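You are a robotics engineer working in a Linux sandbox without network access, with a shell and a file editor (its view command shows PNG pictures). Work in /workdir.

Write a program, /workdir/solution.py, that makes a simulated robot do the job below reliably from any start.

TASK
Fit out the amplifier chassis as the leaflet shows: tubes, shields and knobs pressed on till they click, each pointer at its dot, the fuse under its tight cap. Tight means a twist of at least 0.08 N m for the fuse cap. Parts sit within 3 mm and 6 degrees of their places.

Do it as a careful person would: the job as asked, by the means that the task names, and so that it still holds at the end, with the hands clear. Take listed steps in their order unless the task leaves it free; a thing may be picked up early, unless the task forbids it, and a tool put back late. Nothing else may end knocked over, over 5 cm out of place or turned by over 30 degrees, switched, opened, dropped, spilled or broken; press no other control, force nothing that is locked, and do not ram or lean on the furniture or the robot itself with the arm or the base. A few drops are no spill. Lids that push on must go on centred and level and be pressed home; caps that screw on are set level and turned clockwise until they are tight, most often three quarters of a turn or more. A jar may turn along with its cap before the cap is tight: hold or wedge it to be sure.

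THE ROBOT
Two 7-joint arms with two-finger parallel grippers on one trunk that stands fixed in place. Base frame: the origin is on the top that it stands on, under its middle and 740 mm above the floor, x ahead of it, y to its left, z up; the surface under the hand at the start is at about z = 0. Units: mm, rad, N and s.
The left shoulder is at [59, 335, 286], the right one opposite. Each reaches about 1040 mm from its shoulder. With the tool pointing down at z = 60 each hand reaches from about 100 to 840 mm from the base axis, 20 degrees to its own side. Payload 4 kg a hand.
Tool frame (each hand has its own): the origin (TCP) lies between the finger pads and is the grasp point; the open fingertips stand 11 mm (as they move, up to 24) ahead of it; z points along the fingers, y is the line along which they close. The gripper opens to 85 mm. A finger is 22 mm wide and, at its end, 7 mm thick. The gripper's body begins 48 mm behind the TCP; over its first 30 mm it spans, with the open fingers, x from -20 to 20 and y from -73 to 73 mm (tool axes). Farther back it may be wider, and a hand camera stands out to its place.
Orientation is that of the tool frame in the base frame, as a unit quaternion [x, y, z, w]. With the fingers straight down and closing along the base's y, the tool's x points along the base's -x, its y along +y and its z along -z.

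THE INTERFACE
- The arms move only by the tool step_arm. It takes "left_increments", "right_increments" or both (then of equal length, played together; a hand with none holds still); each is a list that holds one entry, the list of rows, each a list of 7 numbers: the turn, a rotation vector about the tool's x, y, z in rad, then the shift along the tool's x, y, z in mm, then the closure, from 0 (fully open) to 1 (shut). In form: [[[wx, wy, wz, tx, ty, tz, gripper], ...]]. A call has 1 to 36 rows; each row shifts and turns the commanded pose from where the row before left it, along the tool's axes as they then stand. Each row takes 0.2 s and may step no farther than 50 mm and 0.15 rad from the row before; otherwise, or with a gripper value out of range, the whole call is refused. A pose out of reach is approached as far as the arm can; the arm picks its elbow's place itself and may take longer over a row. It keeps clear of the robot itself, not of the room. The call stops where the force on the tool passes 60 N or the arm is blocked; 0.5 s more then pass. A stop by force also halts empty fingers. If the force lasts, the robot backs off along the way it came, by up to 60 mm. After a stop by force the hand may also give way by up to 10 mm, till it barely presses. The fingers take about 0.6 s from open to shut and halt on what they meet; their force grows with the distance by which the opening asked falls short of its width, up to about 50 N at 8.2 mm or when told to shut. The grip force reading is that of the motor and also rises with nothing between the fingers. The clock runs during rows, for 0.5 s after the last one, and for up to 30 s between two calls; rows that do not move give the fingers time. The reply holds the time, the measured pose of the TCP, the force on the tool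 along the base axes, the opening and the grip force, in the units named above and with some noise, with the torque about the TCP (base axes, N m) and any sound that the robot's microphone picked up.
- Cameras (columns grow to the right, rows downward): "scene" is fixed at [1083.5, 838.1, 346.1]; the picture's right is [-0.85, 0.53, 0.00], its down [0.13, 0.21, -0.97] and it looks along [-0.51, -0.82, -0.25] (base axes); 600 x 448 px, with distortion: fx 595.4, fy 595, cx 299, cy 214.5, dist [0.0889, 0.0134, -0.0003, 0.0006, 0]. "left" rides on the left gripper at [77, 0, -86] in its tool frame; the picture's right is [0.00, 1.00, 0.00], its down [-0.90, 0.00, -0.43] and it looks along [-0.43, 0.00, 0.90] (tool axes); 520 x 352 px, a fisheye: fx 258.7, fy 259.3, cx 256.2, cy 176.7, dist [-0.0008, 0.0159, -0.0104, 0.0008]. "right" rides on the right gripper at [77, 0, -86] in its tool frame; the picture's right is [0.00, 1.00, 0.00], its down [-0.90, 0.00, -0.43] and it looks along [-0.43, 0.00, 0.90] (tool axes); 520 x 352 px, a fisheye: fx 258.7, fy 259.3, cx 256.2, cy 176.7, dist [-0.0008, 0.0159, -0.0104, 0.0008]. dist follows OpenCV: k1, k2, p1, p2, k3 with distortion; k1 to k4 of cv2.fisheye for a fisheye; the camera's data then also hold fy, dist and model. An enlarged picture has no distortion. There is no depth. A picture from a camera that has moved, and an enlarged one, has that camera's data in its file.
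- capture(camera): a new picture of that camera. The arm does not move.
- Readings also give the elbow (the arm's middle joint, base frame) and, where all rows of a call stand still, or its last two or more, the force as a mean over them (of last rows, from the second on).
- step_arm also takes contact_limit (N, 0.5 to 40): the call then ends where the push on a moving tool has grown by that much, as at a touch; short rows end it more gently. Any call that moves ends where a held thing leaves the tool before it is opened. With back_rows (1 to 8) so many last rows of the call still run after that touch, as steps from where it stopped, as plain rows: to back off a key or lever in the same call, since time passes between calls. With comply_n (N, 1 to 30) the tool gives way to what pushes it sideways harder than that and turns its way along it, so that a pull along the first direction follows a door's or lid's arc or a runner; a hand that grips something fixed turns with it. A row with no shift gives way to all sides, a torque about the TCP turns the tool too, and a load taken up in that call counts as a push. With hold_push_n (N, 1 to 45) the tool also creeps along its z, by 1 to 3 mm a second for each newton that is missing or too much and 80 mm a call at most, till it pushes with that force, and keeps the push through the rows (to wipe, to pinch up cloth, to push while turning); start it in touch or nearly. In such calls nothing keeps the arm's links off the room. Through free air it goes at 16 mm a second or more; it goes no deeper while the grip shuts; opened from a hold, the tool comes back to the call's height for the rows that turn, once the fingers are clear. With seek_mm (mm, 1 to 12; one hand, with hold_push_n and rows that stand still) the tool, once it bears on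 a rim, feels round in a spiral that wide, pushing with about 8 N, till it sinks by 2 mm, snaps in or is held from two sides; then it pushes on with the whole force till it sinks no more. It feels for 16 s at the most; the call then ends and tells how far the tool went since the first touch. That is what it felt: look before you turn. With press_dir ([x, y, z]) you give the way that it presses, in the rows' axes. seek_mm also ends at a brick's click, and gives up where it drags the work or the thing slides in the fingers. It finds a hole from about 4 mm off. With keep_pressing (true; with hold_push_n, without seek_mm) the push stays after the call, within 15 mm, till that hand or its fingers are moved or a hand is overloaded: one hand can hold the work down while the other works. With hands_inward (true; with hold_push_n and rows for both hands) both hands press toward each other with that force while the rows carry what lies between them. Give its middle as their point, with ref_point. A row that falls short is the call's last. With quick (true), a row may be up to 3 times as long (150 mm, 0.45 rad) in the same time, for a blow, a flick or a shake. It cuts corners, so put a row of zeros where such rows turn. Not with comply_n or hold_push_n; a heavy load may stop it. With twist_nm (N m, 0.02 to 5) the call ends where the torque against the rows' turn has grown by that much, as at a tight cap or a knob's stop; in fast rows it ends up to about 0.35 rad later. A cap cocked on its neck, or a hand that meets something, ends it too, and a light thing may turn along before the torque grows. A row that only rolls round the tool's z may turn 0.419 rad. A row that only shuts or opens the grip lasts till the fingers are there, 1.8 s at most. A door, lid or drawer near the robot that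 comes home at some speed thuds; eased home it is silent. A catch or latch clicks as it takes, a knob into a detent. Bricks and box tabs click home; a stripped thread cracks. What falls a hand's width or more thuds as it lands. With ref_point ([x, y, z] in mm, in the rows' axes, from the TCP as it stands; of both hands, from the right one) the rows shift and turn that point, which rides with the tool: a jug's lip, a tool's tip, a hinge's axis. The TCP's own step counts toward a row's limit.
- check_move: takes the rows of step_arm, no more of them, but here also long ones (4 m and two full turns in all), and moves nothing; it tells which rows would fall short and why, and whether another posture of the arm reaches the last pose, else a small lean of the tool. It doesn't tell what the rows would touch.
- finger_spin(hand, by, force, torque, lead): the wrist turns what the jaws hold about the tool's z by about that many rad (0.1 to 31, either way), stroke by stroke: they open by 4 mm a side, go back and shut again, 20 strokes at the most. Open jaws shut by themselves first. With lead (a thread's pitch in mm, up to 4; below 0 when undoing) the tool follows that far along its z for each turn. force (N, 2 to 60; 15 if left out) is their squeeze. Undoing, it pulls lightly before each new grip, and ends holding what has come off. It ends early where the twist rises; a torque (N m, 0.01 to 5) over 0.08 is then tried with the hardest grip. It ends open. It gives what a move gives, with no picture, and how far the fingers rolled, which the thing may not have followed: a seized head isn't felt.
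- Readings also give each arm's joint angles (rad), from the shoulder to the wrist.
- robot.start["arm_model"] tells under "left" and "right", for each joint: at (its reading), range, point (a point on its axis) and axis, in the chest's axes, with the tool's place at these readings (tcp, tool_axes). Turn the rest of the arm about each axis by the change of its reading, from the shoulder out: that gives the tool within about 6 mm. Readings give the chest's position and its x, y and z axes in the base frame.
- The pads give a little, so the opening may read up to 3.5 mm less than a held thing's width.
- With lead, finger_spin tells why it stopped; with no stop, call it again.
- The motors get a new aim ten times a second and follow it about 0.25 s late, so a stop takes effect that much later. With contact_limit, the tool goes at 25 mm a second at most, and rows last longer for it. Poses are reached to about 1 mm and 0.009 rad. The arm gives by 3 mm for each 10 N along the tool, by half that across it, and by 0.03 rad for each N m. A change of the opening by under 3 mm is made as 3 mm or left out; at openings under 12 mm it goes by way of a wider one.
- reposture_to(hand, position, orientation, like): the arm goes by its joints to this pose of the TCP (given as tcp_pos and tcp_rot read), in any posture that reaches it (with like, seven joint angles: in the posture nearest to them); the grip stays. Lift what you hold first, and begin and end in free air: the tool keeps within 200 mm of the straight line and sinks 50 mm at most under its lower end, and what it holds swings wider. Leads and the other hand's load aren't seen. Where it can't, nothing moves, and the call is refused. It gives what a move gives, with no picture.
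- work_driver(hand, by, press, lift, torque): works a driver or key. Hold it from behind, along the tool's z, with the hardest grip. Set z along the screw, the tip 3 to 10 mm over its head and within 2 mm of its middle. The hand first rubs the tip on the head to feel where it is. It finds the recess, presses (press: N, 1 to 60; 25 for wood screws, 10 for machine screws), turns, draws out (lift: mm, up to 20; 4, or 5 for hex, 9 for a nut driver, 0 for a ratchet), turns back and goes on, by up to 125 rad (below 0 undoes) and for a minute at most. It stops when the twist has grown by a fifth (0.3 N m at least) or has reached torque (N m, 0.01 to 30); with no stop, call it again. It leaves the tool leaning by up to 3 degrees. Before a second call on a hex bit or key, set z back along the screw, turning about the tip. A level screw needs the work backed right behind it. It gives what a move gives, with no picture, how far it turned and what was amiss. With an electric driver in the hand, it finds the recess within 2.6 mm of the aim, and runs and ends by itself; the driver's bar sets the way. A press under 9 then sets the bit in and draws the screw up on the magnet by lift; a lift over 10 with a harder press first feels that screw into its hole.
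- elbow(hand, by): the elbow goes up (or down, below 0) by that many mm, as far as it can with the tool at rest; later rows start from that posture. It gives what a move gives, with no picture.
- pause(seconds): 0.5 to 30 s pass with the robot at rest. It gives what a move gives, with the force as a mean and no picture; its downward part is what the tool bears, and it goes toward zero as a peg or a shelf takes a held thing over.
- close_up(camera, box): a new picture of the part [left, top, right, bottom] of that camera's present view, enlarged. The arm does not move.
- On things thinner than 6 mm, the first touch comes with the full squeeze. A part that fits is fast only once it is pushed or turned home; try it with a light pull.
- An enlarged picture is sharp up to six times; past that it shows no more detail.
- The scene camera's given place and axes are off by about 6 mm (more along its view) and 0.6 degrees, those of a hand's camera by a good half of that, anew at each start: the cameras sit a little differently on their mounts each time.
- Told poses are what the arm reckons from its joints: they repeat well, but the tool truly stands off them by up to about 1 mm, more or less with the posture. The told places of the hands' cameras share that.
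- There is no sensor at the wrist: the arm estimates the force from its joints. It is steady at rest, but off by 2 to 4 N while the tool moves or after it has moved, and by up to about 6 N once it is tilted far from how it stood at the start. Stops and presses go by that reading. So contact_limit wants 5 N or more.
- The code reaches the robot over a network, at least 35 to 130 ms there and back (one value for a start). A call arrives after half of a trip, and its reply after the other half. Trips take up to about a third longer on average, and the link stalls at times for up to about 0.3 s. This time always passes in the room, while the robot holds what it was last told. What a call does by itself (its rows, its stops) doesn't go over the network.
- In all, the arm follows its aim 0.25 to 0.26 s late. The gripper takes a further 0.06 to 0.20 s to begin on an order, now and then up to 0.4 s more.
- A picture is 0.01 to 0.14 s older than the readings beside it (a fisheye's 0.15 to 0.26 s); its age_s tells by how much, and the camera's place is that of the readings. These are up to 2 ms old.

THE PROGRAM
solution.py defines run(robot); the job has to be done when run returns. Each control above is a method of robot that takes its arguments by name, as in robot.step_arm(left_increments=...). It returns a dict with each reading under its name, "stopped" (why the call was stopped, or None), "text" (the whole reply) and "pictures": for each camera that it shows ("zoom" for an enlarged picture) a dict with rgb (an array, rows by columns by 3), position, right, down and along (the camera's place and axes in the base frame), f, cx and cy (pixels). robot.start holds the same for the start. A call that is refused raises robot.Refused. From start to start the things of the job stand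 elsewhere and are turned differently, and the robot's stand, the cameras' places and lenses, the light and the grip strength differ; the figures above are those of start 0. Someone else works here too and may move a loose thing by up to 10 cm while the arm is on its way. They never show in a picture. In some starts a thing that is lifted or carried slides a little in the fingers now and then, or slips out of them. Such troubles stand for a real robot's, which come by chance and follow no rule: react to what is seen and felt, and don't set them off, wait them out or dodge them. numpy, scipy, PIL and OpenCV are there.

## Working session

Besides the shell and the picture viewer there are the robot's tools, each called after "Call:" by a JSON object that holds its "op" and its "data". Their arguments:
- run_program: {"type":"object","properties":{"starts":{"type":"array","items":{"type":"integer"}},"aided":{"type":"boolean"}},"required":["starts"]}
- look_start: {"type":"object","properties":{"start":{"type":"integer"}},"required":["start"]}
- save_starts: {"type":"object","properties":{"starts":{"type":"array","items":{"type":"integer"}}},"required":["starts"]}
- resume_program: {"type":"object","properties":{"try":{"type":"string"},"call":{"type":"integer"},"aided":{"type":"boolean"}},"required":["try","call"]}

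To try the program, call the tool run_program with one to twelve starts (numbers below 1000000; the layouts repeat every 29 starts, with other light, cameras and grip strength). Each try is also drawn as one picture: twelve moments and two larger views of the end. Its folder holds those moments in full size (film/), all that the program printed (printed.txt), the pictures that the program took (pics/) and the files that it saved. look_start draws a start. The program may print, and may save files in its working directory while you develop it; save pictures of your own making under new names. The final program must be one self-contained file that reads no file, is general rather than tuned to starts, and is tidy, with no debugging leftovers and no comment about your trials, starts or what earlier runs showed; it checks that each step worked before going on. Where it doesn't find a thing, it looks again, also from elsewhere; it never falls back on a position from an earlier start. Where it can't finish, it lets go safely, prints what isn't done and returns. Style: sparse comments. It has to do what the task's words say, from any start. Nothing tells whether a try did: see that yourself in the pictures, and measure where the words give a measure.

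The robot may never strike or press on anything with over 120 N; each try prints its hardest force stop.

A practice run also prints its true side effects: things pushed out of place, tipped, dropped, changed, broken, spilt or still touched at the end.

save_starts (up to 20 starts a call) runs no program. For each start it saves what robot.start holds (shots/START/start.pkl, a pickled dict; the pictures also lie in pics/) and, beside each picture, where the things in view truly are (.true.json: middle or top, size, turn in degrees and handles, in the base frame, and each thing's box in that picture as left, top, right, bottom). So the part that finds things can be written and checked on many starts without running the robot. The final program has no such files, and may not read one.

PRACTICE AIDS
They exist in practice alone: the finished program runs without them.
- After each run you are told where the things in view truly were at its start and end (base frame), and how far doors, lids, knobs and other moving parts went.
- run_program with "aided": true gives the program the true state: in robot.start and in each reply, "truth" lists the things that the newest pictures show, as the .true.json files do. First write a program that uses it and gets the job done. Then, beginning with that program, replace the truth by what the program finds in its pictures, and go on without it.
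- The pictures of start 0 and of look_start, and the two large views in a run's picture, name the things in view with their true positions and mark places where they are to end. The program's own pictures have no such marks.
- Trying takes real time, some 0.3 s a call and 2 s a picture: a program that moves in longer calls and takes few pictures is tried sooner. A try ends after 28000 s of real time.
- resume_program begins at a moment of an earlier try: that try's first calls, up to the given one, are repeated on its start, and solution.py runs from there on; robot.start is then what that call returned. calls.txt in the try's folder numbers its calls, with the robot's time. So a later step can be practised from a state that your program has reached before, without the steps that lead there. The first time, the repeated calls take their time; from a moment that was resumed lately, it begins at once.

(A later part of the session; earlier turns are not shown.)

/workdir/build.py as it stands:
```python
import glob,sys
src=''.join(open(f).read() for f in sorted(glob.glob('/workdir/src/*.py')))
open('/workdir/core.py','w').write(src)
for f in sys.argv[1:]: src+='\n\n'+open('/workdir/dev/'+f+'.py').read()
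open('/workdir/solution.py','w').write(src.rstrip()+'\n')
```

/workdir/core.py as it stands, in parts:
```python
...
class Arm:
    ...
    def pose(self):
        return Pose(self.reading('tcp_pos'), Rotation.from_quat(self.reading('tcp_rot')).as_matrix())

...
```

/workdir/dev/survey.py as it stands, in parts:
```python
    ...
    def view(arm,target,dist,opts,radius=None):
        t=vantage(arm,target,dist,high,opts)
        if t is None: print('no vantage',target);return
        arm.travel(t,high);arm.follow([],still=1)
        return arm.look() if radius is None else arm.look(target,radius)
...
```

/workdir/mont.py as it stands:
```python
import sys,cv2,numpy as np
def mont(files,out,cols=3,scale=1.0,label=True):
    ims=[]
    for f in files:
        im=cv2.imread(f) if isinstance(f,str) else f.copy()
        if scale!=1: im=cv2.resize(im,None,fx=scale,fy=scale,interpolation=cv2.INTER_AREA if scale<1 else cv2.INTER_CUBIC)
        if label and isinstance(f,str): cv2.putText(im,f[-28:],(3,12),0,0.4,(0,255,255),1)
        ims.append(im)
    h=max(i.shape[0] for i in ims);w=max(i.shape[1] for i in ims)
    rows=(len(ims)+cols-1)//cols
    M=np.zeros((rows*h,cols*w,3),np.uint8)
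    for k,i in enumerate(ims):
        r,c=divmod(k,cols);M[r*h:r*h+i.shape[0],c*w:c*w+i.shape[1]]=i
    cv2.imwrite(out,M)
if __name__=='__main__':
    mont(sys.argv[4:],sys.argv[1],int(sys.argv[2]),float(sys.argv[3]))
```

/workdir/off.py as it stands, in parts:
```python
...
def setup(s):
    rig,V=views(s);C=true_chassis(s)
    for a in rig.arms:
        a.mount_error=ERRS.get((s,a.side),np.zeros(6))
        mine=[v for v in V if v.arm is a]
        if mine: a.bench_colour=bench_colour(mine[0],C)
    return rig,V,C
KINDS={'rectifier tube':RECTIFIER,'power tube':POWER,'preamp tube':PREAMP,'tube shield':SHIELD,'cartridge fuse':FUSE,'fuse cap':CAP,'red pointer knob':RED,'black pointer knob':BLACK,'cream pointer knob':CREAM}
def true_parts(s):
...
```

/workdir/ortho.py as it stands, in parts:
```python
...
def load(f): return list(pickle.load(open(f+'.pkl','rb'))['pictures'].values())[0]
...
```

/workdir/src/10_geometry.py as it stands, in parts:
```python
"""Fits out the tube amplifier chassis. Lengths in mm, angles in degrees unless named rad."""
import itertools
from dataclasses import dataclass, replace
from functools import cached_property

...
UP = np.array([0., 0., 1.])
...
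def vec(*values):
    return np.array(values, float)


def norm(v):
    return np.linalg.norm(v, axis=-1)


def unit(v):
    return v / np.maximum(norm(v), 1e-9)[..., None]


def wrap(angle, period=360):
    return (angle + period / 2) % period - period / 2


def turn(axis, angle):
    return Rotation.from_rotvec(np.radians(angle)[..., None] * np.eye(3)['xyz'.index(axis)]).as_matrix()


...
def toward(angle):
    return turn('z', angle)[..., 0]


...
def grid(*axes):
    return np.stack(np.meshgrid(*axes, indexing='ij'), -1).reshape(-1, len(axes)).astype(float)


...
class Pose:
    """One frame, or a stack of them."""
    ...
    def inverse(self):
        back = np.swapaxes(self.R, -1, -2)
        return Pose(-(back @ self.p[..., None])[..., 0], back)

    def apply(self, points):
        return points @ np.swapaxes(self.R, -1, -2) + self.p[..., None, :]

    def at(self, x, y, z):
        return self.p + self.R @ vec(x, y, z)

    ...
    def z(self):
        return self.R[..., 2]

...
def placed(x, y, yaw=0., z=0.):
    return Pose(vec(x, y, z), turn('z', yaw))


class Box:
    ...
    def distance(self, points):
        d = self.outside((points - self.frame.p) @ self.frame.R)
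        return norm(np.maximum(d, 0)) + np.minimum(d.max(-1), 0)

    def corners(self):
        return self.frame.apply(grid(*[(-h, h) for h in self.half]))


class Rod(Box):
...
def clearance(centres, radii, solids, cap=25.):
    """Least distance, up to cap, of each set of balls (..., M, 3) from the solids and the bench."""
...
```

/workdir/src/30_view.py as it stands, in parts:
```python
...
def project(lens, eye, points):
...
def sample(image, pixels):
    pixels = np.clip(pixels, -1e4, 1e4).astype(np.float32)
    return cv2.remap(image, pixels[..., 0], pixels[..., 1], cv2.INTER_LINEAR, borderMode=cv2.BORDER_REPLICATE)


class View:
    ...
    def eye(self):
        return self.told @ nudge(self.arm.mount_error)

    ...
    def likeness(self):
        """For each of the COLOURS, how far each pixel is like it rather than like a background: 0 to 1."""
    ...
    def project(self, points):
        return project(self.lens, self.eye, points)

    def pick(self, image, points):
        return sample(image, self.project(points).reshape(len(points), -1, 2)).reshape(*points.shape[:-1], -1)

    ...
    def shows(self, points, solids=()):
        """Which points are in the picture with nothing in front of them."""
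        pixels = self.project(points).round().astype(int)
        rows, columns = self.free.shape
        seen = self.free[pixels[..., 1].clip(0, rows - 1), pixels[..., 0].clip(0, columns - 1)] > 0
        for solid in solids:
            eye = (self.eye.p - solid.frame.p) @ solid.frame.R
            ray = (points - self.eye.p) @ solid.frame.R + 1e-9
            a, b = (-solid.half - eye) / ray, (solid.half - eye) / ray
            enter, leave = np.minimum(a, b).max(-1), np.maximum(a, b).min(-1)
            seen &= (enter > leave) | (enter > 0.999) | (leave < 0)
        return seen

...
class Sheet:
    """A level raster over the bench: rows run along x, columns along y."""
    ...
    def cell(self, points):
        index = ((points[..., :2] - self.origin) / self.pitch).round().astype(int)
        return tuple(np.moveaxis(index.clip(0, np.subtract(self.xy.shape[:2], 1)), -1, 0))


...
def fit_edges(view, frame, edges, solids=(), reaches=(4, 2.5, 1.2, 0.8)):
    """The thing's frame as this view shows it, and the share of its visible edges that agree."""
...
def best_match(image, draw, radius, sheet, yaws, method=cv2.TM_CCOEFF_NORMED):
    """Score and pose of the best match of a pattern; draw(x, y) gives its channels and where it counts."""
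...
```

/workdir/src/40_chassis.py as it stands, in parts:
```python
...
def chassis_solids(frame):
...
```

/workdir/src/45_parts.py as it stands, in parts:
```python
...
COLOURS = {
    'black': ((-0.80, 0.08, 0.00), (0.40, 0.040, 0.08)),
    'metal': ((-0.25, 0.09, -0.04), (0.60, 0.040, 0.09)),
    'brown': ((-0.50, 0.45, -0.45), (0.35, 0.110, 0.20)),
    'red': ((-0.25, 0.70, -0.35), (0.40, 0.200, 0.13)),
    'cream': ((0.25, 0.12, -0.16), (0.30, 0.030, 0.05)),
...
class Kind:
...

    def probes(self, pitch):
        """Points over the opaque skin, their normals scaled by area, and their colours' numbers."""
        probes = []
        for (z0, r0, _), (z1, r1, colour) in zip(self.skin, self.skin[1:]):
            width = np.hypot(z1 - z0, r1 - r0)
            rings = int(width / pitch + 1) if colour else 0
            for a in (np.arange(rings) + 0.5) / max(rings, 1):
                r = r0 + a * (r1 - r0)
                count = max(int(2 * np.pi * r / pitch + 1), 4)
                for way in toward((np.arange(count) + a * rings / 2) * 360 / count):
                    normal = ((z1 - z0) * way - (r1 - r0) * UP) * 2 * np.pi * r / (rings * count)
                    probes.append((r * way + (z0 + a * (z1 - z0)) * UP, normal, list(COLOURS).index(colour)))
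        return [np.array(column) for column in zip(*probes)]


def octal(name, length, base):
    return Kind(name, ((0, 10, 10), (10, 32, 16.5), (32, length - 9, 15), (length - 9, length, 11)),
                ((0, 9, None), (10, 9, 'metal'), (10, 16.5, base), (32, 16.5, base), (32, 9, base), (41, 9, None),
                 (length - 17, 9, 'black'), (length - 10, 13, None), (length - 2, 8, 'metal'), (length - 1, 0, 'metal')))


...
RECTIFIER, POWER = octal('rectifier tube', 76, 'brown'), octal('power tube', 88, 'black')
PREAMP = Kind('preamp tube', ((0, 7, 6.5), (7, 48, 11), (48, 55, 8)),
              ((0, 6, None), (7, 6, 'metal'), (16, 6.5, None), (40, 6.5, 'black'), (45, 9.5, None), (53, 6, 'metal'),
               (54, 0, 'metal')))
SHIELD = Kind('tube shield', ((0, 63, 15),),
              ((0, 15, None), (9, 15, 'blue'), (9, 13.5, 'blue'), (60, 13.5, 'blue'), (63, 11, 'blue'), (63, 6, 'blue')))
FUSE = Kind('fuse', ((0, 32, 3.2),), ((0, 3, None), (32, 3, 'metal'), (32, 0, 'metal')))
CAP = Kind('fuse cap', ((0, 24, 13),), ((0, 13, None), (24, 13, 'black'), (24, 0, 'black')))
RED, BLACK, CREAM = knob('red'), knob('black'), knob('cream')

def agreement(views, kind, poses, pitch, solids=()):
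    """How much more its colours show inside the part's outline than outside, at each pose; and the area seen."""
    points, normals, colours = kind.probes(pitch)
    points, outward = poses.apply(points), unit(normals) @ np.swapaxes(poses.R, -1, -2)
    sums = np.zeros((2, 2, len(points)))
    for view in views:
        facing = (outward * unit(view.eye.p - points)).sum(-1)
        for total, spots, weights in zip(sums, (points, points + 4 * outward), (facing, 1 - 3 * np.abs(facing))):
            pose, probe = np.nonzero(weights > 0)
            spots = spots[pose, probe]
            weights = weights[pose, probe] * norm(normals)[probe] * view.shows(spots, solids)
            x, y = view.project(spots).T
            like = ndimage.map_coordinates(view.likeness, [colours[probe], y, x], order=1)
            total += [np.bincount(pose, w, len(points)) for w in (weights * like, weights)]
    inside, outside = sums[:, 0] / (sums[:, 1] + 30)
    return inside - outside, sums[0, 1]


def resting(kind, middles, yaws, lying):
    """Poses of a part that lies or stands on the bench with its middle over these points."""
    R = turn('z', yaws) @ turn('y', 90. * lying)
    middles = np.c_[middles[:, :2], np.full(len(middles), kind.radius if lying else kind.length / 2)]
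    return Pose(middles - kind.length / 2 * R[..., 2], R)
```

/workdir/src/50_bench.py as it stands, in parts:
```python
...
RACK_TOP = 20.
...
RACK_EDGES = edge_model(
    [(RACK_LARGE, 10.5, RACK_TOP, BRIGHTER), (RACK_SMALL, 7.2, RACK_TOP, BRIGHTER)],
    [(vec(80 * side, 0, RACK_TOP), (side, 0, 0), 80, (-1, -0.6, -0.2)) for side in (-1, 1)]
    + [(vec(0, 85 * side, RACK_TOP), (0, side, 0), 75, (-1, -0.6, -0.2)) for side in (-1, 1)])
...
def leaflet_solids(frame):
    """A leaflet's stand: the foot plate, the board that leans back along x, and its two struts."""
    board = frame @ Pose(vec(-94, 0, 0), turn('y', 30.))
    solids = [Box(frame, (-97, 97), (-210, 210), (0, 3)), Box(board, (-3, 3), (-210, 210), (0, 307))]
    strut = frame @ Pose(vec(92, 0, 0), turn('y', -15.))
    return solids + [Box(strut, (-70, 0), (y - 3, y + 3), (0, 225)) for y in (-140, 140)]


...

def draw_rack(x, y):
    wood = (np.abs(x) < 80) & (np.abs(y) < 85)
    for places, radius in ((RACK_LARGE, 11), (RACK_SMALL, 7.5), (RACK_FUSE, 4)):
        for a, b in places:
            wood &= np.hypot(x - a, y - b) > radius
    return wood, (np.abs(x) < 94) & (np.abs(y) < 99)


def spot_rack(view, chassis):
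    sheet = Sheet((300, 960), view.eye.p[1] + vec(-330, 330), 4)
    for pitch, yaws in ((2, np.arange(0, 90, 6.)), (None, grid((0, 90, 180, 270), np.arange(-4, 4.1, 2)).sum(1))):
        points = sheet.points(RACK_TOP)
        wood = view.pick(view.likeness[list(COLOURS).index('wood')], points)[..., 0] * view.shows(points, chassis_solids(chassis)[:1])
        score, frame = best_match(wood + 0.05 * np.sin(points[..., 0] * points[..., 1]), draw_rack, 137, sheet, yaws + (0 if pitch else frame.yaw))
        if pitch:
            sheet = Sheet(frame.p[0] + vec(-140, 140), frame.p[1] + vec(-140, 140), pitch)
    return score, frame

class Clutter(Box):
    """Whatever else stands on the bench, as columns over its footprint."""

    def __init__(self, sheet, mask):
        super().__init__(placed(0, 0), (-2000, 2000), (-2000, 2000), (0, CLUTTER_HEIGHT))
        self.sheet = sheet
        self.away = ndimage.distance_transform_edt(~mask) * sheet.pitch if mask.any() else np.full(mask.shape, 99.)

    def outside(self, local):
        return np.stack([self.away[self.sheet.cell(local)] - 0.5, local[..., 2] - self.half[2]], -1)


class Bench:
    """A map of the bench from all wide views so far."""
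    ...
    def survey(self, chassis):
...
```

```bash
cd /workdir && python3 - <<'E'
p='/workdir/src/50_bench.py';s=open(p).read()
a=s.index('def draw_rack');b=s.index('class Clutter')
s=s[:a]+'''def draw_rack(x, y):
    beyond = np.maximum(np.abs(x) - 80, np.abs(y) - 85)
    return np.where(beyond < 0, 1, -2) / (beyond < 16).sum(), beyond < 16


def spot_rack(view, solids):
    """The rack's frame as this view shows it, and the share of its edges that agree."""
    sheet = Sheet((300, 960), view.eye.p[1] + vec(-330, 330), 3)
    points = sheet.points(RACK_TOP)
    wood = view.pick(view.likeness[list(COLOURS).index('wood')], points)[..., 0] * view.shows(points, solids)
    rough = best_match(wood, draw_rack, 140, sheet, range(0, 90, 4), cv2.TM_CCORR)[1]
    return max((fit_edges(view, rough @ placed(0, 0, yaw), RACK_EDGES, solids, (7, 4, 2.5, 1.2, 0.8))
                for yaw in range(0, 360, 90)), key=lambda fit: fit[1])


'''+s[b:]
open(p,'w').write(s)
p='/workdir/src/45_parts.py';s=open(p).read()
a=s.index('def resting')
s=s[:a]+'''def resting(kind, spots, lying, floor=0.):
    """Poses of a part that lies or stands with its middle over the spots (x, y, yaw)."""
    R = turn('z', spots[:, 2]) @ turn('y', 90. * lying)
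    middles = np.c_[spots[:, :2], np.full(len(spots), floor + (kind.radius if lying else kind.length / 2))]
    return Pose(middles - kind.length / 2 * R[..., 2], R)


@dataclass(eq=False)
class Part:
    kind: Kind
    pose: Pose
    score: float = 0.
    area: float = 0.

    @property
    def lying(self):
        return abs(self.pose.z[2]) < 0.5

    @property
    def middle(self):
        return self.pose.at(0, 0, self.kind.length / 2)

    @property
    def solids(self):
        return [Rod(self.pose, r, (z0, z1)) for z0, z1, r in self.kind.hull]

    def overlaps(self, other):
        axis = self.pose.apply(np.linspace(5, self.kind.length - 5, 9)[:, None] * UP)
        return min(solid.distance(axis).min() for solid in other.solids) < 0.4 * self.kind.radius


def fit_part(views, kind, spot, lying, solids, steps=(4, 2), floor=0.):
    """The part's best pose near the spot (x, y, yaw)."""
    for step in steps:
        moves = step * grid((0, -1, 1), (0, -1, 1), (0, -1.5, 1.5) if lying else [0])
        for _ in range(4):
            poses = resting(kind, spot + moves, lying, floor)
            scores, areas = agreement(views, kind, poses, max(step, 2), solids)
            best = scores.argmax()
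            spot = spot + moves[best]
            if best == 0:
                break
    return Part(kind, poses[best], scores[best], areas[best] / len(views))


def spot_parts(view, kind, lying, sheet, allowed, solids, floor=0.):
    """Spots (x, y, yaw) at which this view seems to show such a part."""
    points = sheet.points(floor + (kind.radius if lying else kind.length - 5))
    shown = view.shows(points, solids)
    like = np.max([view.pick(view.likeness[colour], points)[..., 0] for colour in set(kind.probes(9)[2])], 0) * shown
    blobs = cv2.GaussianBlur(like, (0, 0), 0.8) - cv2.GaussianBlur(like, (0, 0), 4)
    seeds = sheet.xy[(blobs > 0.12) & allowed & shown]
    if not len(seeds):
        return []
    yaws = np.arange(0, 360 if lying else 1, 20)
    spots = np.c_[np.repeat(seeds, len(yaws), 0), np.tile(yaws, len(seeds))]
    scores = np.concatenate([agreement([view], kind, resting(kind, some, lying, floor), 10)[0]
                             for some in np.array_split(spots, len(spots) // 1000 + 1)])
    found = []
    while scores.max() > 0.17 and len(found) < 7:
        found.append(spots[scores.argmax()])
        scores[norm(spots[:, :2] - found[-1][:2]) < 25] = 0
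    return found
'''
s=s.replace("    def probes(self, pitch):","    @cache\n    def probes(self, pitch):")
open(p,'w').write(s)
p='/workdir/src/10_geometry.py';s=open(p).read()
s=s.replace("from functools import cached_property","from functools import cache, cached_property")
open(p,'w').write(s)
E
python3 build.py && cat > t10.py <<'E'
from off import *
import sys,time
res={}
for s in map(int,sys.argv[2:] or range(29)):
    rig,V,C=setup(s);Z=[v for v in V if v.lens.get('model')!='fisheye'][1:]
    B=Bench(C);B.views=[v for v in V if v.lens.get('model')=='fisheye'];B.survey(C)
    t0=time.time()
    solids=chassis_solids(C)[:5]+[x for f in B.leaflets for x in leaflet_solids(f)[1:]]
    rack,share=max((spot_rack(v,solids) for v in Z[2:]),key=lambda f:f[1]);rack.p[2]=0
    rb=Box(rack,(-80,80),(-85,85),(0,20))
    sheet=Sheet((300,900),C.p[1]+vec(-600,600),5)
    P=sheet.points(2)
    allowed=B.top[B.sheet.cell(P)]&(np.min([x.distance(P) for x in (solids[0],rb)],0)>4)
    cands=[]
    for kind in (RECTIFIER,POWER,PREAMP,SHIELD,CAP,RED,BLACK,CREAM):
        for lying in ((False,True) if kind.length>40 else (False,)):
            spots=[]
            for v in Z:
                for sp in spot_parts(v,kind,lying,sheet,allowed,solids):
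                    if all(norm(sp[:2]-o[:2])>12 or abs(wrap(sp[2]-o[2],180))>25 for o in spots): spots.append(sp)
            for sp in spots:
                vs=[v for v in Z if v.shows(vec(*sp[:2],15)[None],solids)[0]]
                if vs: cands+=[fit_part(vs,kind,sp+[0,0,f],lying,solids+[rb]) for f in ((0,180) if lying else (0,))]
    res[s]=dict(rack=rack,leaflets=B.leaflets,cands=[(c.kind.name,c.pose,c.score,c.area) for c in cands])
    print(s,round(share,2),len(cands),round(time.time()-t0,1),flush=True)
pickle.dump(res,open(f'v/cands{sys.argv[1]}.pkl','wb'))
E
export OMP_NUM_THREADS=1 OPENBLAS_NUM_THREADS=1; (python3 t10.py a $(seq 0 14) > v/a.txt &  python3 t10.py b $(seq 15 28) > v/b.txt; wait); cat v/a.txt v/b.txt | tr '\n' ';'
```

```text
Still running in the background as job /tmp/bash_jobs.1000/f6658af1c333 (pid 3685).
```

```bash
cd /workdir && cat v/a.txt v/b.txt | tr '\n' ';'; uptime
```

```text
0 0.71 320 89.8;1 0.68 293 77.8;2 0.7 315 104.3;3 0.75 319 90.4;4 0.7 336 98.8;5 0.71 340 99.5;15 0.69 342 85.3;16 0.49 314 76.6;17 0.9 312 89.4;18 0.73 335 101.9;19 0.66 308 93.4;20 0.69 323 94.5; 17:53:30 up  2:51,  0 users,  load average: 2.04, 1.82, 1.12
```

```bash
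cd /workdir && kill -- -$(cat /tmp/bash_jobs.1000/f6658af1c333/pid); python3 - <<'E'
p='/workdir/src/45_parts.py';s=open(p).read()
a=s.index('def agreement');b=s.index('def resting')
s=s[:a]+'''def agreement(views, kind, poses, pitch, solids=None):
    """How much more its colours show inside the part's outline than outside, at each pose; and the area seen.

    With solids, the poses lie close together and what is hidden at the first is left out.
    """
    points, normals, colours = kind.probes(pitch)
    both = np.array([points, points + 4 * unit(normals)])
    sums = np.zeros((2, 2, len(poses.p)))
    for view in views:
        eyes = poses.inverse().apply(view.eye.p[None])
        facing = (unit(eyes - points) * unit(normals)).sum(-1)
        for total, spots, weights in zip(sums, both, (facing, 1 - 3 * np.abs(facing))):
            used = weights.max(0) > 0
            if solids is not None:
                used &= view.shows(poses[0].apply(spots), solids)
            if used.any():
                weights = np.maximum(weights[:, used], 0) * norm(normals[used])
                pixels = view.project(poses.apply(spots[used]))
                like = np.zeros(weights.shape)
                for colour in set(colours[used]):
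                    like[:, colours[used] == colour] = sample(view.likeness[colour], pixels[:, colours[used] == colour])
                weights *= sample(view.free, pixels)
                total += [(weights * like).sum(1), weights.sum(1)]
    inside, outside = sums[:, 0] / (sums[:, 1] + 30)
    return inside - outside, sums[0, 1]


'''+s[b:]
s=s.replace("agreement(views, kind, poses, max(step, 2), solids)","agreement(views, kind, poses, 1 + 1.2 * step, solids)")
s=s.replace("""            if best == 0:
                break
""","""            if best == 0 or scores[best] < 0.12:
                break
        if scores[best] < 0.15:
            break
""")
open(p,'w').write(s)
p='/workdir/src/10_geometry.py';s=open(p).read()
s=s.replace("    return np.linalg.norm(v, axis=-1)\n","    return np.sqrt(np.einsum('...i,...i', v, v))\n")
open(p,'w').write(s)
p='/workdir/src/30_view.py';s=open(p).read()
s=s.replace("""        for solid in solids:
            eye = (self.eye.p - solid.frame.p) @ solid.frame.R
            ray = (points - self.eye.p) @ solid.frame.R + 1e-9
""","""        origin = self.eye.p
        ways = unit(points - origin)
        for solid in solids:
            toward_it = solid.frame.p - origin
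            if toward_it @ toward_it - (ways @ toward_it).max(initial=0) ** 2 > solid.half @ solid.half:
                continue
            eye, ray = -toward_it @ solid.frame.R, (points - origin) @ solid.frame.R + 1e-9
""")
open(p,'w').write(s)
E
python3 build.py; export OMP_NUM_THREADS=1 OPENBLAS_NUM_THREADS=1; python3 -m cProfile -s tottime t10.py a 0 | head -25
```

```text
0 0.71 324 8.5
         2460223 function calls (2441128 primitive calls) in 10.838 seconds

   Ordered by: internal time

   ncalls  tottime  percall  cumtime  percall filename:lineno(function)
   121044    2.381    0.000    2.381    0.000 {method 'reduce' of 'numpy.ufunc' objects}
    18408    1.323    0.000    1.614    0.000 core.py:375(project)
     1376    1.028    0.001    4.937    0.004 core.py:720(agreement)
     8431    0.979    0.000    3.468    0.000 core.py:454(shows)
    18609    0.481    0.000    0.481    0.000 {remap}
      159    0.470    0.003    0.470    0.003 {matchTemplate}
    21825    0.419    0.000    0.451    0.000 core.py:80(apply)
    33811    0.402    0.000    0.402    0.000 {built-in method numpy._core._multiarray_umath.c_einsum}
    19848    0.256    0.000    0.635    0.000 core.py:29(unit)
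    29611    0.202    0.000    0.206    0.000 core.py:370(nudge)
    35542    0.149    0.000    0.182    0.000 _methods.py:98(_clip)
    33751    0.148    0.000    0.582    0.000 core.py:25(norm)
        5    0.146    0.029    0.285    0.057 core.py:427(likeness)
    37310    0.137    0.000    0.140    0.000 core.py:64(__matmul__)
    91/88    0.122    0.001    0.127    0.001 {built-in method _imp.create_dynamic}
    10875    0.111    0.000    0.145    0.000 core.py:37(turn)
     1003    0.085    0.000    0.085    0.000 {method 'read' of '_io.BufferedReader' objects}
       14    0.073    0.005    0.137    0.010 core.py:407(colours)
    34310    0.061    0.000    0.061    0.000 {method 'astype' of 'numpy.ndarray' objects}
```

```bash
cd /workdir && export OMP_NUM_THREADS=1 OPENBLAS_NUM_THREADS=1; (python3 t10.py a $(seq 0 14) > v/a.txt &  python3 t10.py b $(seq 15 28) > v/b.txt; wait); cat > t11.py <<'E'
from off import *
res={**pickle.load(open('v/candsa.pkl','rb')),**pickle.load(open('v/candsb.pkl','rb'))}
K={k.name:k for k in KINDS.values()}
stat={}
for s,r in sorted(res.items()):
    T=[t for t in true_parts(s) if not (t[1][2]>20 and (np.abs((t[1]-r['rack'].p)@r['rack'].R)[:2]<[80,85]).all())]
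    cs=[Part(K[n],p,sc,a) for n,p,sc,a in r['cands']]
    for k,c,lying,t in T:
        near=[x for x in cs if norm(x.middle-c)<9 and x.kind is k and x.lying==lying]
        best=max(near,key=lambda x:x.score) if near else None
        stat.setdefault((k.name,bool(lying),'true'),[]).append((round(best.score,2) if best else 0,s))
        if best:
            for x in cs:
                if (x.kind is not k or x.lying!=lying) and (x.overlaps(best) or best.overlaps(x)): stat.setdefault((k.name,bool(lying),'as '+x.kind.name+('L' if x.lying else 'S')),[]).append((round(x.score-best.score,2),s))
    for x in cs:
        if min(norm(x.middle-t[1])-t[0].length/2 for t in T)>12: stat.setdefault((x.kind.name,bool(x.lying),'false'),[]).append((round(x.score,2),s,x.middle[:2].round().astype(int).tolist()))
for key,L in sorted(stat.items()):
    L=[(float(l[0]),*l[1:]) for l in L]
    if key[2]=='true': print(key,len(L),sorted(L)[:5],np.median([l[0] for l in L]))
    elif key[2]=='false' or max(L)[0]>-0.1: print('    ',key,len(L),sorted(L)[::-1][:4])
E
python3 t11.py
```

```text
     ('black knob', False, 'as fuse capS') 69 [(0.03, 5), (-0.0, 9), (-0.01, 7), (-0.02, 28)]
     ('black knob', False, 'as preamp tubeS') 76 [(-0.07, 16), (-0.08, 16), (-0.09, 8), (-0.1, 28)]
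     ('black knob', False, 'false') 153 [(0.61, 14, [504, -310]), (0.59, 13, [368, -27]), (0.59, 11, [503, -311]), (0.55, 0, [448, -361])]
('black knob', False, 'true') 58 [(0.0, 1), (0.0, 4), (0.0, 6), (0.0, 26), (0.0, 28)] 0.575
     ('cream knob', False, 'false') 126 [(0.6, 21, [492, -516]), (0.53, 18, [482, 17]), (0.52, 18, [482, -43]), (0.51, 18, [480, -63])]
('cream knob', False, 'true') 29 [(0.0, 23), (0.59, 7), (0.63, 20), (0.66, 10), (0.67, 8)] 0.73
     ('fuse cap', False, 'as black knobS') 35 [(0.03, 22), (0.03, 13), (0.03, 13), (0.03, 3)]
     ('fuse cap', False, 'as preamp tubeS') 37 [(0.04, 26), (0.03, 14), (0.03, 12), (0.02, 27)]
     ('fuse cap', False, 'false') 164 [(0.53, 4, [502, -313]), (0.52, 18, [482, -366]), (0.49, 14, [533, -315]), (0.47, 2, [479, -364])]
('fuse cap', False, 'true') 29 [(0.39, 12), (0.4, 26), (0.41, 14), (0.42, 18), (0.42, 23)] 0.51
     ('power tube', False, 'as black knobS') 1 [(-0.02, 21)]
     ('power tube', False, 'as fuse capS') 2 [(-0.07, 21), (-0.07, 21)]
     ('power tube', False, 'as power tubeL') 7 [(-0.09, 21), (-0.11, 21), (-0.13, 21), (-0.15, 21)]
     ('power tube', False, 'as preamp tubeL') 2 [(-0.05, 21), (-0.09, 21)]
     ('power tube', False, 'as preamp tubeS') 2 [(0.05, 21), (0.02, 21)]
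     ('power tube', False, 'false') 534 [(0.37, 14, [624, -101]), (0.37, 5, [530, 385]), (0.35, 20, [596, -99]), (0.35, 16, [668, -148])]
('power tube', False, 'true') 1 [(0.27, 21)] 0.27
     ('power tube', True, 'as black knobS') 152 [(0.02, 11), (0.02, 5), (0.01, 24), (0.01, 22)]
     ('power tube', True, 'as fuse capS') 150 [(0.11, 11), (0.05, 14), (0.03, 13), (0.03, 8)]
     ('power tube', True, 'as power tubeS') 159 [(-0.07, 14), (-0.07, 14), (-0.08, 13), (-0.08, 13)]
     ('power tube', True, 'as preamp tubeL') 387 [(0.24, 11), (0.22, 23), (0.18, 14), (0.16, 27)]
     ('power tube', True, 'as preamp tubeS') 99 [(0.19, 6), (0.13, 14), (0.04, 23), (0.04, 11)]
     ('power tube', True, 'as rectifier tubeL') 243 [(0.25, 22), (0.15, 7), (0.11, 22), (0.04, 13)]
     ('power tube', True, 'false') 628 [(0.52, 1, [471, 623]), (0.51, 18, [455, -373]), (0.49, 25, [468, 15]), (0.49, 14, [506, -321])]
('power tube', True, 'true') 46 [(0.0, 21), (0.23, 11), (0.24, 14), (0.26, 8), (0.29, 13)] 0.425
     ('preamp tube', False, 'false') 482 [(0.62, 3, [731, 710]), (0.48, 18, [633, -485]), (0.47, 5, [632, -483]), (0.46, 4, [782, 247])]
     ('preamp tube', True, 'as black knobS') 49 [(-0.07, 20), (-0.07, 5), (-0.13, 5), (-0.15, 6)]
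     ('preamp tube', True, 'as fuse capS') 48 [(-0.07, 5), (-0.12, 5), (-0.12, 5), (-0.14, 21)]
     ('preamp tube', True, 'as power tubeL') 114 [(-0.01, 20), (-0.06, 20), (-0.08, 20), (-0.08, 5)]
     ('preamp tube', True, 'as preamp tubeS') 44 [(-0.03, 5), (-0.06, 20), (-0.07, 21), (-0.09, 21)]
     ('preamp tube', True, 'as rectifier tubeL') 35 [(0.02, 20), (-0.06, 20), (-0.1, 20), (-0.1, 5)]
     ('preamp tube', True, 'false') 538 [(0.66, 3, [337, 44]), (0.63, 15, [349, 11]), (0.62, 8, [402, -39]), (0.61, 4, [506, -503])]
('preamp tube', True, 'true') 33 [(0.0, 8), (0.0, 11), (0.0, 22), (0.28, 20), (0.32, 5)] 0.49
     ('rectifier tube', False, 'false') 594 [(0.58, 5, [598, -145]), (0.55, 22, [638, -97]), (0.51, 20, [598, -96]), (0.5, 21, [628, -581])]
     ('rectifier tube', True, 'as preamp tubeL') 53 [(-0.09, 27), (-0.1, 15), (-0.11, 15), (-0.13, 15)]
     ('rectifier tube', True, 'as preamp tubeS') 27 [(-0.05, 8), (-0.05, 8), (-0.13, 17), (-0.14, 8)]
     ('rectifier tube', True, 'as red knobS') 20 [(-0.09, 25), (-0.12, 22), (-0.15, 17), (-0.15, 17)]
     ('rectifier tube', True, 'false') 1229 [(0.76, 28, [801, 613]), (0.76, 28, [799, 615]), (0.76, 15, [801, 551]), (0.76, 3, [803, 597])]
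('rectifier tube', True, 'true') 13 [(0.45, 8), (0.51, 17), (0.52, 15), (0.55, 27), (0.56, 11)] 0.58
     ('red knob', False, 'false') 168 [(0.43, 26, [588, -120]), (0.41, 26, [590, -109]), (0.38, 21, [630, -592]), (0.38, 6, [849, 456])]
('red knob', False, 'true') 29 [(0.73, 3), (0.73, 14), (0.74, 16), (0.75, 27), (0.76, 12)] 0.79
     ('tube shield', False, 'as tube shieldL') 96 [(0.13, 23), (0.13, 23), (0.11, 23), (0.11, 23)]
     ('tube shield', False, 'false') 2 [(0.08, 4, [711, 339]), (0.06, 14, [630, 385])]
('tube shield', False, 'true') 15 [(0.57, 4), (0.6, 23), (0.63, 9), (0.63, 15), (0.63, 18)] 0.68
('tube shield', True, 'true') 72 [(0.0, 16), (0.8, 20), (0.81, 20), (0.82, 4), (0.82, 10)] 0.85
```

```bash
cd /workdir && python3 - <<'E'
p='/workdir/src/45_parts.py';s=open(p).read()
a=s.index('    @cache\n    def probes');b=s.index('def octal')
s=s[:a]+'''    @cache
    def probes(self, pitch):
        """Points over the opaque skin, the same just clear of the hull, normals scaled by area, and colour numbers."""
        probes = []
        for (z0, r0, _), (z1, r1, colour) in zip(self.skin, self.skin[1:]):
            rings = int(np.hypot(z1 - z0, r1 - r0) / pitch + 1) if colour else 0
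            for a in (np.arange(rings) + 0.5) / max(rings, 1):
                r, z = r0 + a * (r1 - r0), z0 + a * (z1 - z0)
                count = max(int(2 * np.pi * r / pitch + 1), 6)
                hull = max(radius for low, high, radius in self.hull if low <= z <= high)
                for way in toward((np.arange(count) + a * rings / 2) * 360 / count):
                    normal = ((z1 - z0) * way - (r1 - r0) * UP) * 2 * np.pi * r / (rings * count)
                    beside = z * UP + (r if z0 == z1 else hull) * way + 3.5 * unit(normal)
                    probes.append((z * UP + r * way, beside, normal, list(COLOURS).index(colour)))
        return [np.array(column) for column in zip(*probes)]


'''+s[b:]
s=s.replace('''    points, normals, colours = kind.probes(pitch)
    both = np.array([points, points + 4 * unit(normals)])
''','''    points, beside, normals, colours = kind.probes(pitch)
''').replace("zip(sums, both,","zip(sums, (points, beside),").replace("kind.probes(9)[2]","kind.probes(9)[3]")
s=s.replace("    sums = np.zeros((2, 2, len(poses.p)))\n","    sums, whole = np.zeros((2, 2, len(poses.p))), 0\n")
s=s.replace("        for total, spots, weights in","        whole = np.maximum(whole, np.maximum(facing, 0) @ norm(normals))\n        for total, spots, weights in")
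s=s.replace('''    inside, outside = sums[:, 0] / (sums[:, 1] + 30)
    return inside - outside, sums[0, 1]
''','''    inside, outside = sums[:, 0] / (sums[:, 1] + 10)
    return (inside - outside) * np.minimum(sums[0, 1] / (0.7 * whole), 1), whole
''').replace("and the area seen.","and its area.").replace("areas[best] / len(views)","areas[best]")
s=s.replace("(length - 2, 8, 'metal'), (length - 1, 0, 'metal')","(length - 1, 8, 'metal'), (length - 1, 0, 'metal')").replace("(53, 6, 'metal'),","(54, 6, 'metal'),")
s=s.replace("((0, 9, None), (10, 9, 'metal')","((0, 0, None), (0, 9, 'metal'), (10, 9, 'metal')").replace("((0, 6, None), (7, 6, 'metal')","((0, 0, None), (0, 6, 'metal'), (7, 6, 'metal')")
s=s.replace("((0, 15, None), (9, 15, 'blue')","((0, 12, None), (0, 15, 'blue'), (9, 15, 'blue')")
open(p,'w').write(s)
p='/workdir/src/10_geometry.py';s=open(p).read()
s=s.replace('''    def corners(self):''','''    def grown(self, margin):
        bigger = copy.copy(self)
        bigger.half = self.half + margin
        return bigger

    def corners(self):''').replace("import itertools","import copy\nimport itertools")
open(p,'w').write(s)
p='t10.py';s=open(p).read()
s=s.replace("[x for f in B.leaflets for x in leaflet_solids(f)[1:]]","[x.grown(8) for f in B.leaflets for x in leaflet_solids(f)[1:]]")
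s=s.replace("allowed=B.top[B.sheet.cell(P)]&(np.min([x.distance(P) for x in (solids[0],rb)],0)>4)","allowed=ndimage.binary_erosion(B.top,iterations=5)[B.sheet.cell(P)]&(np.min([x.distance(P+8*UP) for x in solids+[rb]],0)>4)")
s=s.replace("    res[s]=","    cands=[c for c in cands if clearance(c.pose.apply(np.linspace(5,c.kind.length-5,9)[:,None]*UP),0,solids+[rb])>0.4*c.kind.radius or c.pose.p[2]<1 and clearance(c.middle[None],0,solids+[rb])>8]\n    res[s]=")
open(p,'w').write(s)
E
python3 build.py; export OMP_NUM_THREADS=1 OPENBLAS_NUM_THREADS=1; (python3 t10.py a $(seq 0 14) > v/a.txt &  python3 t10.py b $(seq 15 28) > v/b.txt; wait); python3 t11.py | grep -v "as \(black knob\|fuse cap\)"
```

```text
     ('black knob', False, 'as power tubeS') 74 [(-0.05, 5), (-0.1, 0), (-0.17, 7), (-0.18, 28)]
     ('black knob', False, 'as preamp tubeL') 332 [(0.06, 3), (-0.0, 3), (-0.03, 7), (-0.05, 8)]
     ('black knob', False, 'as preamp tubeS') 88 [(0.18, 3), (0.08, 24), (0.05, 28), (0.02, 27)]
     ('black knob', False, 'false') 124 [(0.41, 11, [524, -315]), (0.39, 18, [483, -366]), (0.37, 5, [477, -363]), (0.37, 2, [490, -368])]
('black knob', False, 'true') 58 [(0.0, 1), (0.0, 4), (0.0, 6), (0.0, 26), (0.0, 28)] 0.58
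     ('cream knob', False, 'false') 87 [(0.4, 15, [379, 144]), (0.38, 6, [453, 106]), (0.37, 0, [495, -531]), (0.33, 6, [505, -179])]
('cream knob', False, 'true') 29 [(0.0, 23), (0.45, 7), (0.64, 20), (0.67, 10), (0.69, 8)] 0.74
     ('fuse cap', False, 'as preamp tubeL') 177 [(-0.05, 26), (-0.06, 12), (-0.07, 23), (-0.07, 6)]
     ('fuse cap', False, 'as preamp tubeS') 32 [(0.14, 26), (0.14, 23), (0.14, 12), (0.12, 14)]
     ('fuse cap', False, 'false') 133 [(0.46, 18, [489, -367]), (0.45, 11, [537, -315]), (0.42, 18, [486, -366]), (0.38, 4, [541, -318])]
('fuse cap', False, 'true') 29 [(0.39, 12), (0.4, 26), (0.41, 14), (0.42, 18), (0.42, 24)] 0.52
     ('power tube', False, 'as preamp tubeL') 4 [(0.02, 21), (-0.06, 21), (-0.07, 21), (-0.1, 21)]
     ('power tube', False, 'as preamp tubeS') 3 [(0.06, 21), (0.06, 21), (0.01, 21)]
     ('power tube', False, 'false') 512 [(0.43, 9, [520, 666]), (0.42, 5, [530, 385]), (0.4, 18, [496, -371]), (0.38, 11, [545, -320])]
('power tube', False, 'true') 1 [(0.3, 21)] 0.3
     ('power tube', True, 'as power tubeS') 168 [(0.05, 12), (0.05, 12), (-0.01, 3), (-0.03, 11)]
     ('power tube', True, 'as preamp tubeL') 364 [(0.19, 23), (0.18, 22), (0.18, 16), (0.16, 23)]
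     ('power tube', True, 'as preamp tubeS') 132 [(0.2, 6), (0.2, 6), (0.16, 11), (0.11, 23)]
     ('power tube', True, 'as rectifier tubeL') 361 [(0.18, 7), (-0.01, 22), (-0.03, 11), (-0.04, 22)]
     ('power tube', True, 'false') 300 [(0.44, 9, [464, -246]), (0.4, 11, [860, 211]), (0.4, 11, [541, -318]), (0.39, 18, [456, -371])]
('power tube', True, 'true') 46 [(0.0, 1), (0.26, 14), (0.28, 22), (0.3, 8), (0.31, 6)] 0.42
     ('preamp tube', False, 'false') 351 [(0.66, 24, [793, 258]), (0.61, 3, [732, 711]), (0.6, 10, [788, 237]), (0.59, 10, [787, 237])]
     ('preamp tube', True, 'as power tubeS') 51 [(-0.07, 22), (-0.1, 20), (-0.11, 11), (-0.12, 20)]
     ('preamp tube', True, 'as preamp tubeS') 59 [(0.09, 20), (0.07, 11), (0.04, 22), (0.01, 21)]
     ('preamp tube', True, 'false') 287 [(0.49, 4, [531, -315]), (0.47, 10, [638, -510]), (0.45, 18, [479, -365]), (0.45, 18, [479, -365])]
('preamp tube', True, 'true') 33 [(0.0, 4), (0.0, 8), (0.24, 20), (0.27, 22), (0.28, 11)] 0.48
     ('rectifier tube', False, 'false') 511 [(0.33, 23, [615, 759]), (0.28, 1, [582, -131]), (0.27, 8, [542, 681]), (0.25, 27, [584, -131])]
     ('rectifier tube', True, 'as preamp tubeL') 35 [(-0.02, 23), (-0.03, 15), (-0.03, 14), (-0.07, 23)]
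     ('rectifier tube', True, 'as preamp tubeS') 28 [(-0.02, 8), (-0.03, 8), (-0.14, 15), (-0.18, 27)]
     ('rectifier tube', True, 'false') 336 [(0.35, 2, [633, -519]), (0.33, 26, [590, -118]), (0.33, 26, [585, -103]), (0.31, 26, [599, -83])]
('rectifier tube', True, 'true') 13 [(0.45, 8), (0.49, 15), (0.53, 14), (0.54, 17), (0.56, 11)] 0.58
     ('red knob', False, 'false') 69 [(0.43, 26, [588, -120]), (0.41, 26, [586, -109]), (0.34, 23, [693, -181]), (0.33, 7, [685, -478])]
('red knob', False, 'true') 29 [(0.73, 3), (0.73, 14), (0.75, 16), (0.75, 24), (0.75, 27)] 0.79
     ('tube shield', False, 'as tube shieldL') 96 [(-0.04, 28), (-0.04, 28), (-0.05, 23), (-0.08, 23)]
     ('tube shield', False, 'false') 1 [(0.07, 4, [719, 331])]
('tube shield', False, 'true') 15 [(0.63, 4), (0.67, 23), (0.68, 9), (0.68, 24), (0.69, 15)] 0.74
     ('tube shield', True, 'as tube shieldS') 175 [(0.17, 25), (0.02, 25), (-0.02, 7), (-0.07, 26)]
('tube shield', True, 'true') 72 [(0.0, 16), (0.66, 25), (0.78, 7), (0.8, 20), (0.81, 4)] 0.84
```

```bash
cd /workdir && cat > t12.py <<'E'
from off import *
import sys
res={**pickle.load(open('v/candsa.pkl','rb')),**pickle.load(open('v/candsb.pkl','rb'))}
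ims=[]
for s in map(int,sys.argv[1:]):
    rig,V,C=setup(s);Z=[v for v in V if v.lens.get('model')!='fisheye'][1:]
    r=res[s];rb=Box(r['rack'],(-80,80),(-85,85),(0,20))
    solids=chassis_solids(C)[:5]+[x.grown(4) for f in r['leaflets'] for x in leaflet_solids(f)[1:]]+[rb]
    sh=Sheet((C.p[0]-260,C.p[0]+200),C.p[1]+vec(-560,-100),1.25);P=sh.points(10)
    seen=np.array([v.shows(P,solids) for v in Z])
    col=np.array([v.pick(cv2.GaussianBlur(v.colours,(0,0),1),P) for v in Z]);col[~seen]=np.nan
    tint=np.nanmin(col[...,1]+.2*col[...,2],0);light=np.nanmax(col[...,0],0)
    ims+=[np.dstack([np.nan_to_num(np.clip(a,0,255),nan=128).astype(np.uint8)[::-1,::-1]]*3) for a in (tint*2000+30,200+light*150)]
mont(ims,'v/m.png',4)
E
python3 t12.py 4 8 11 14 22 23 2>/dev/null
```

```text
(no output)
```

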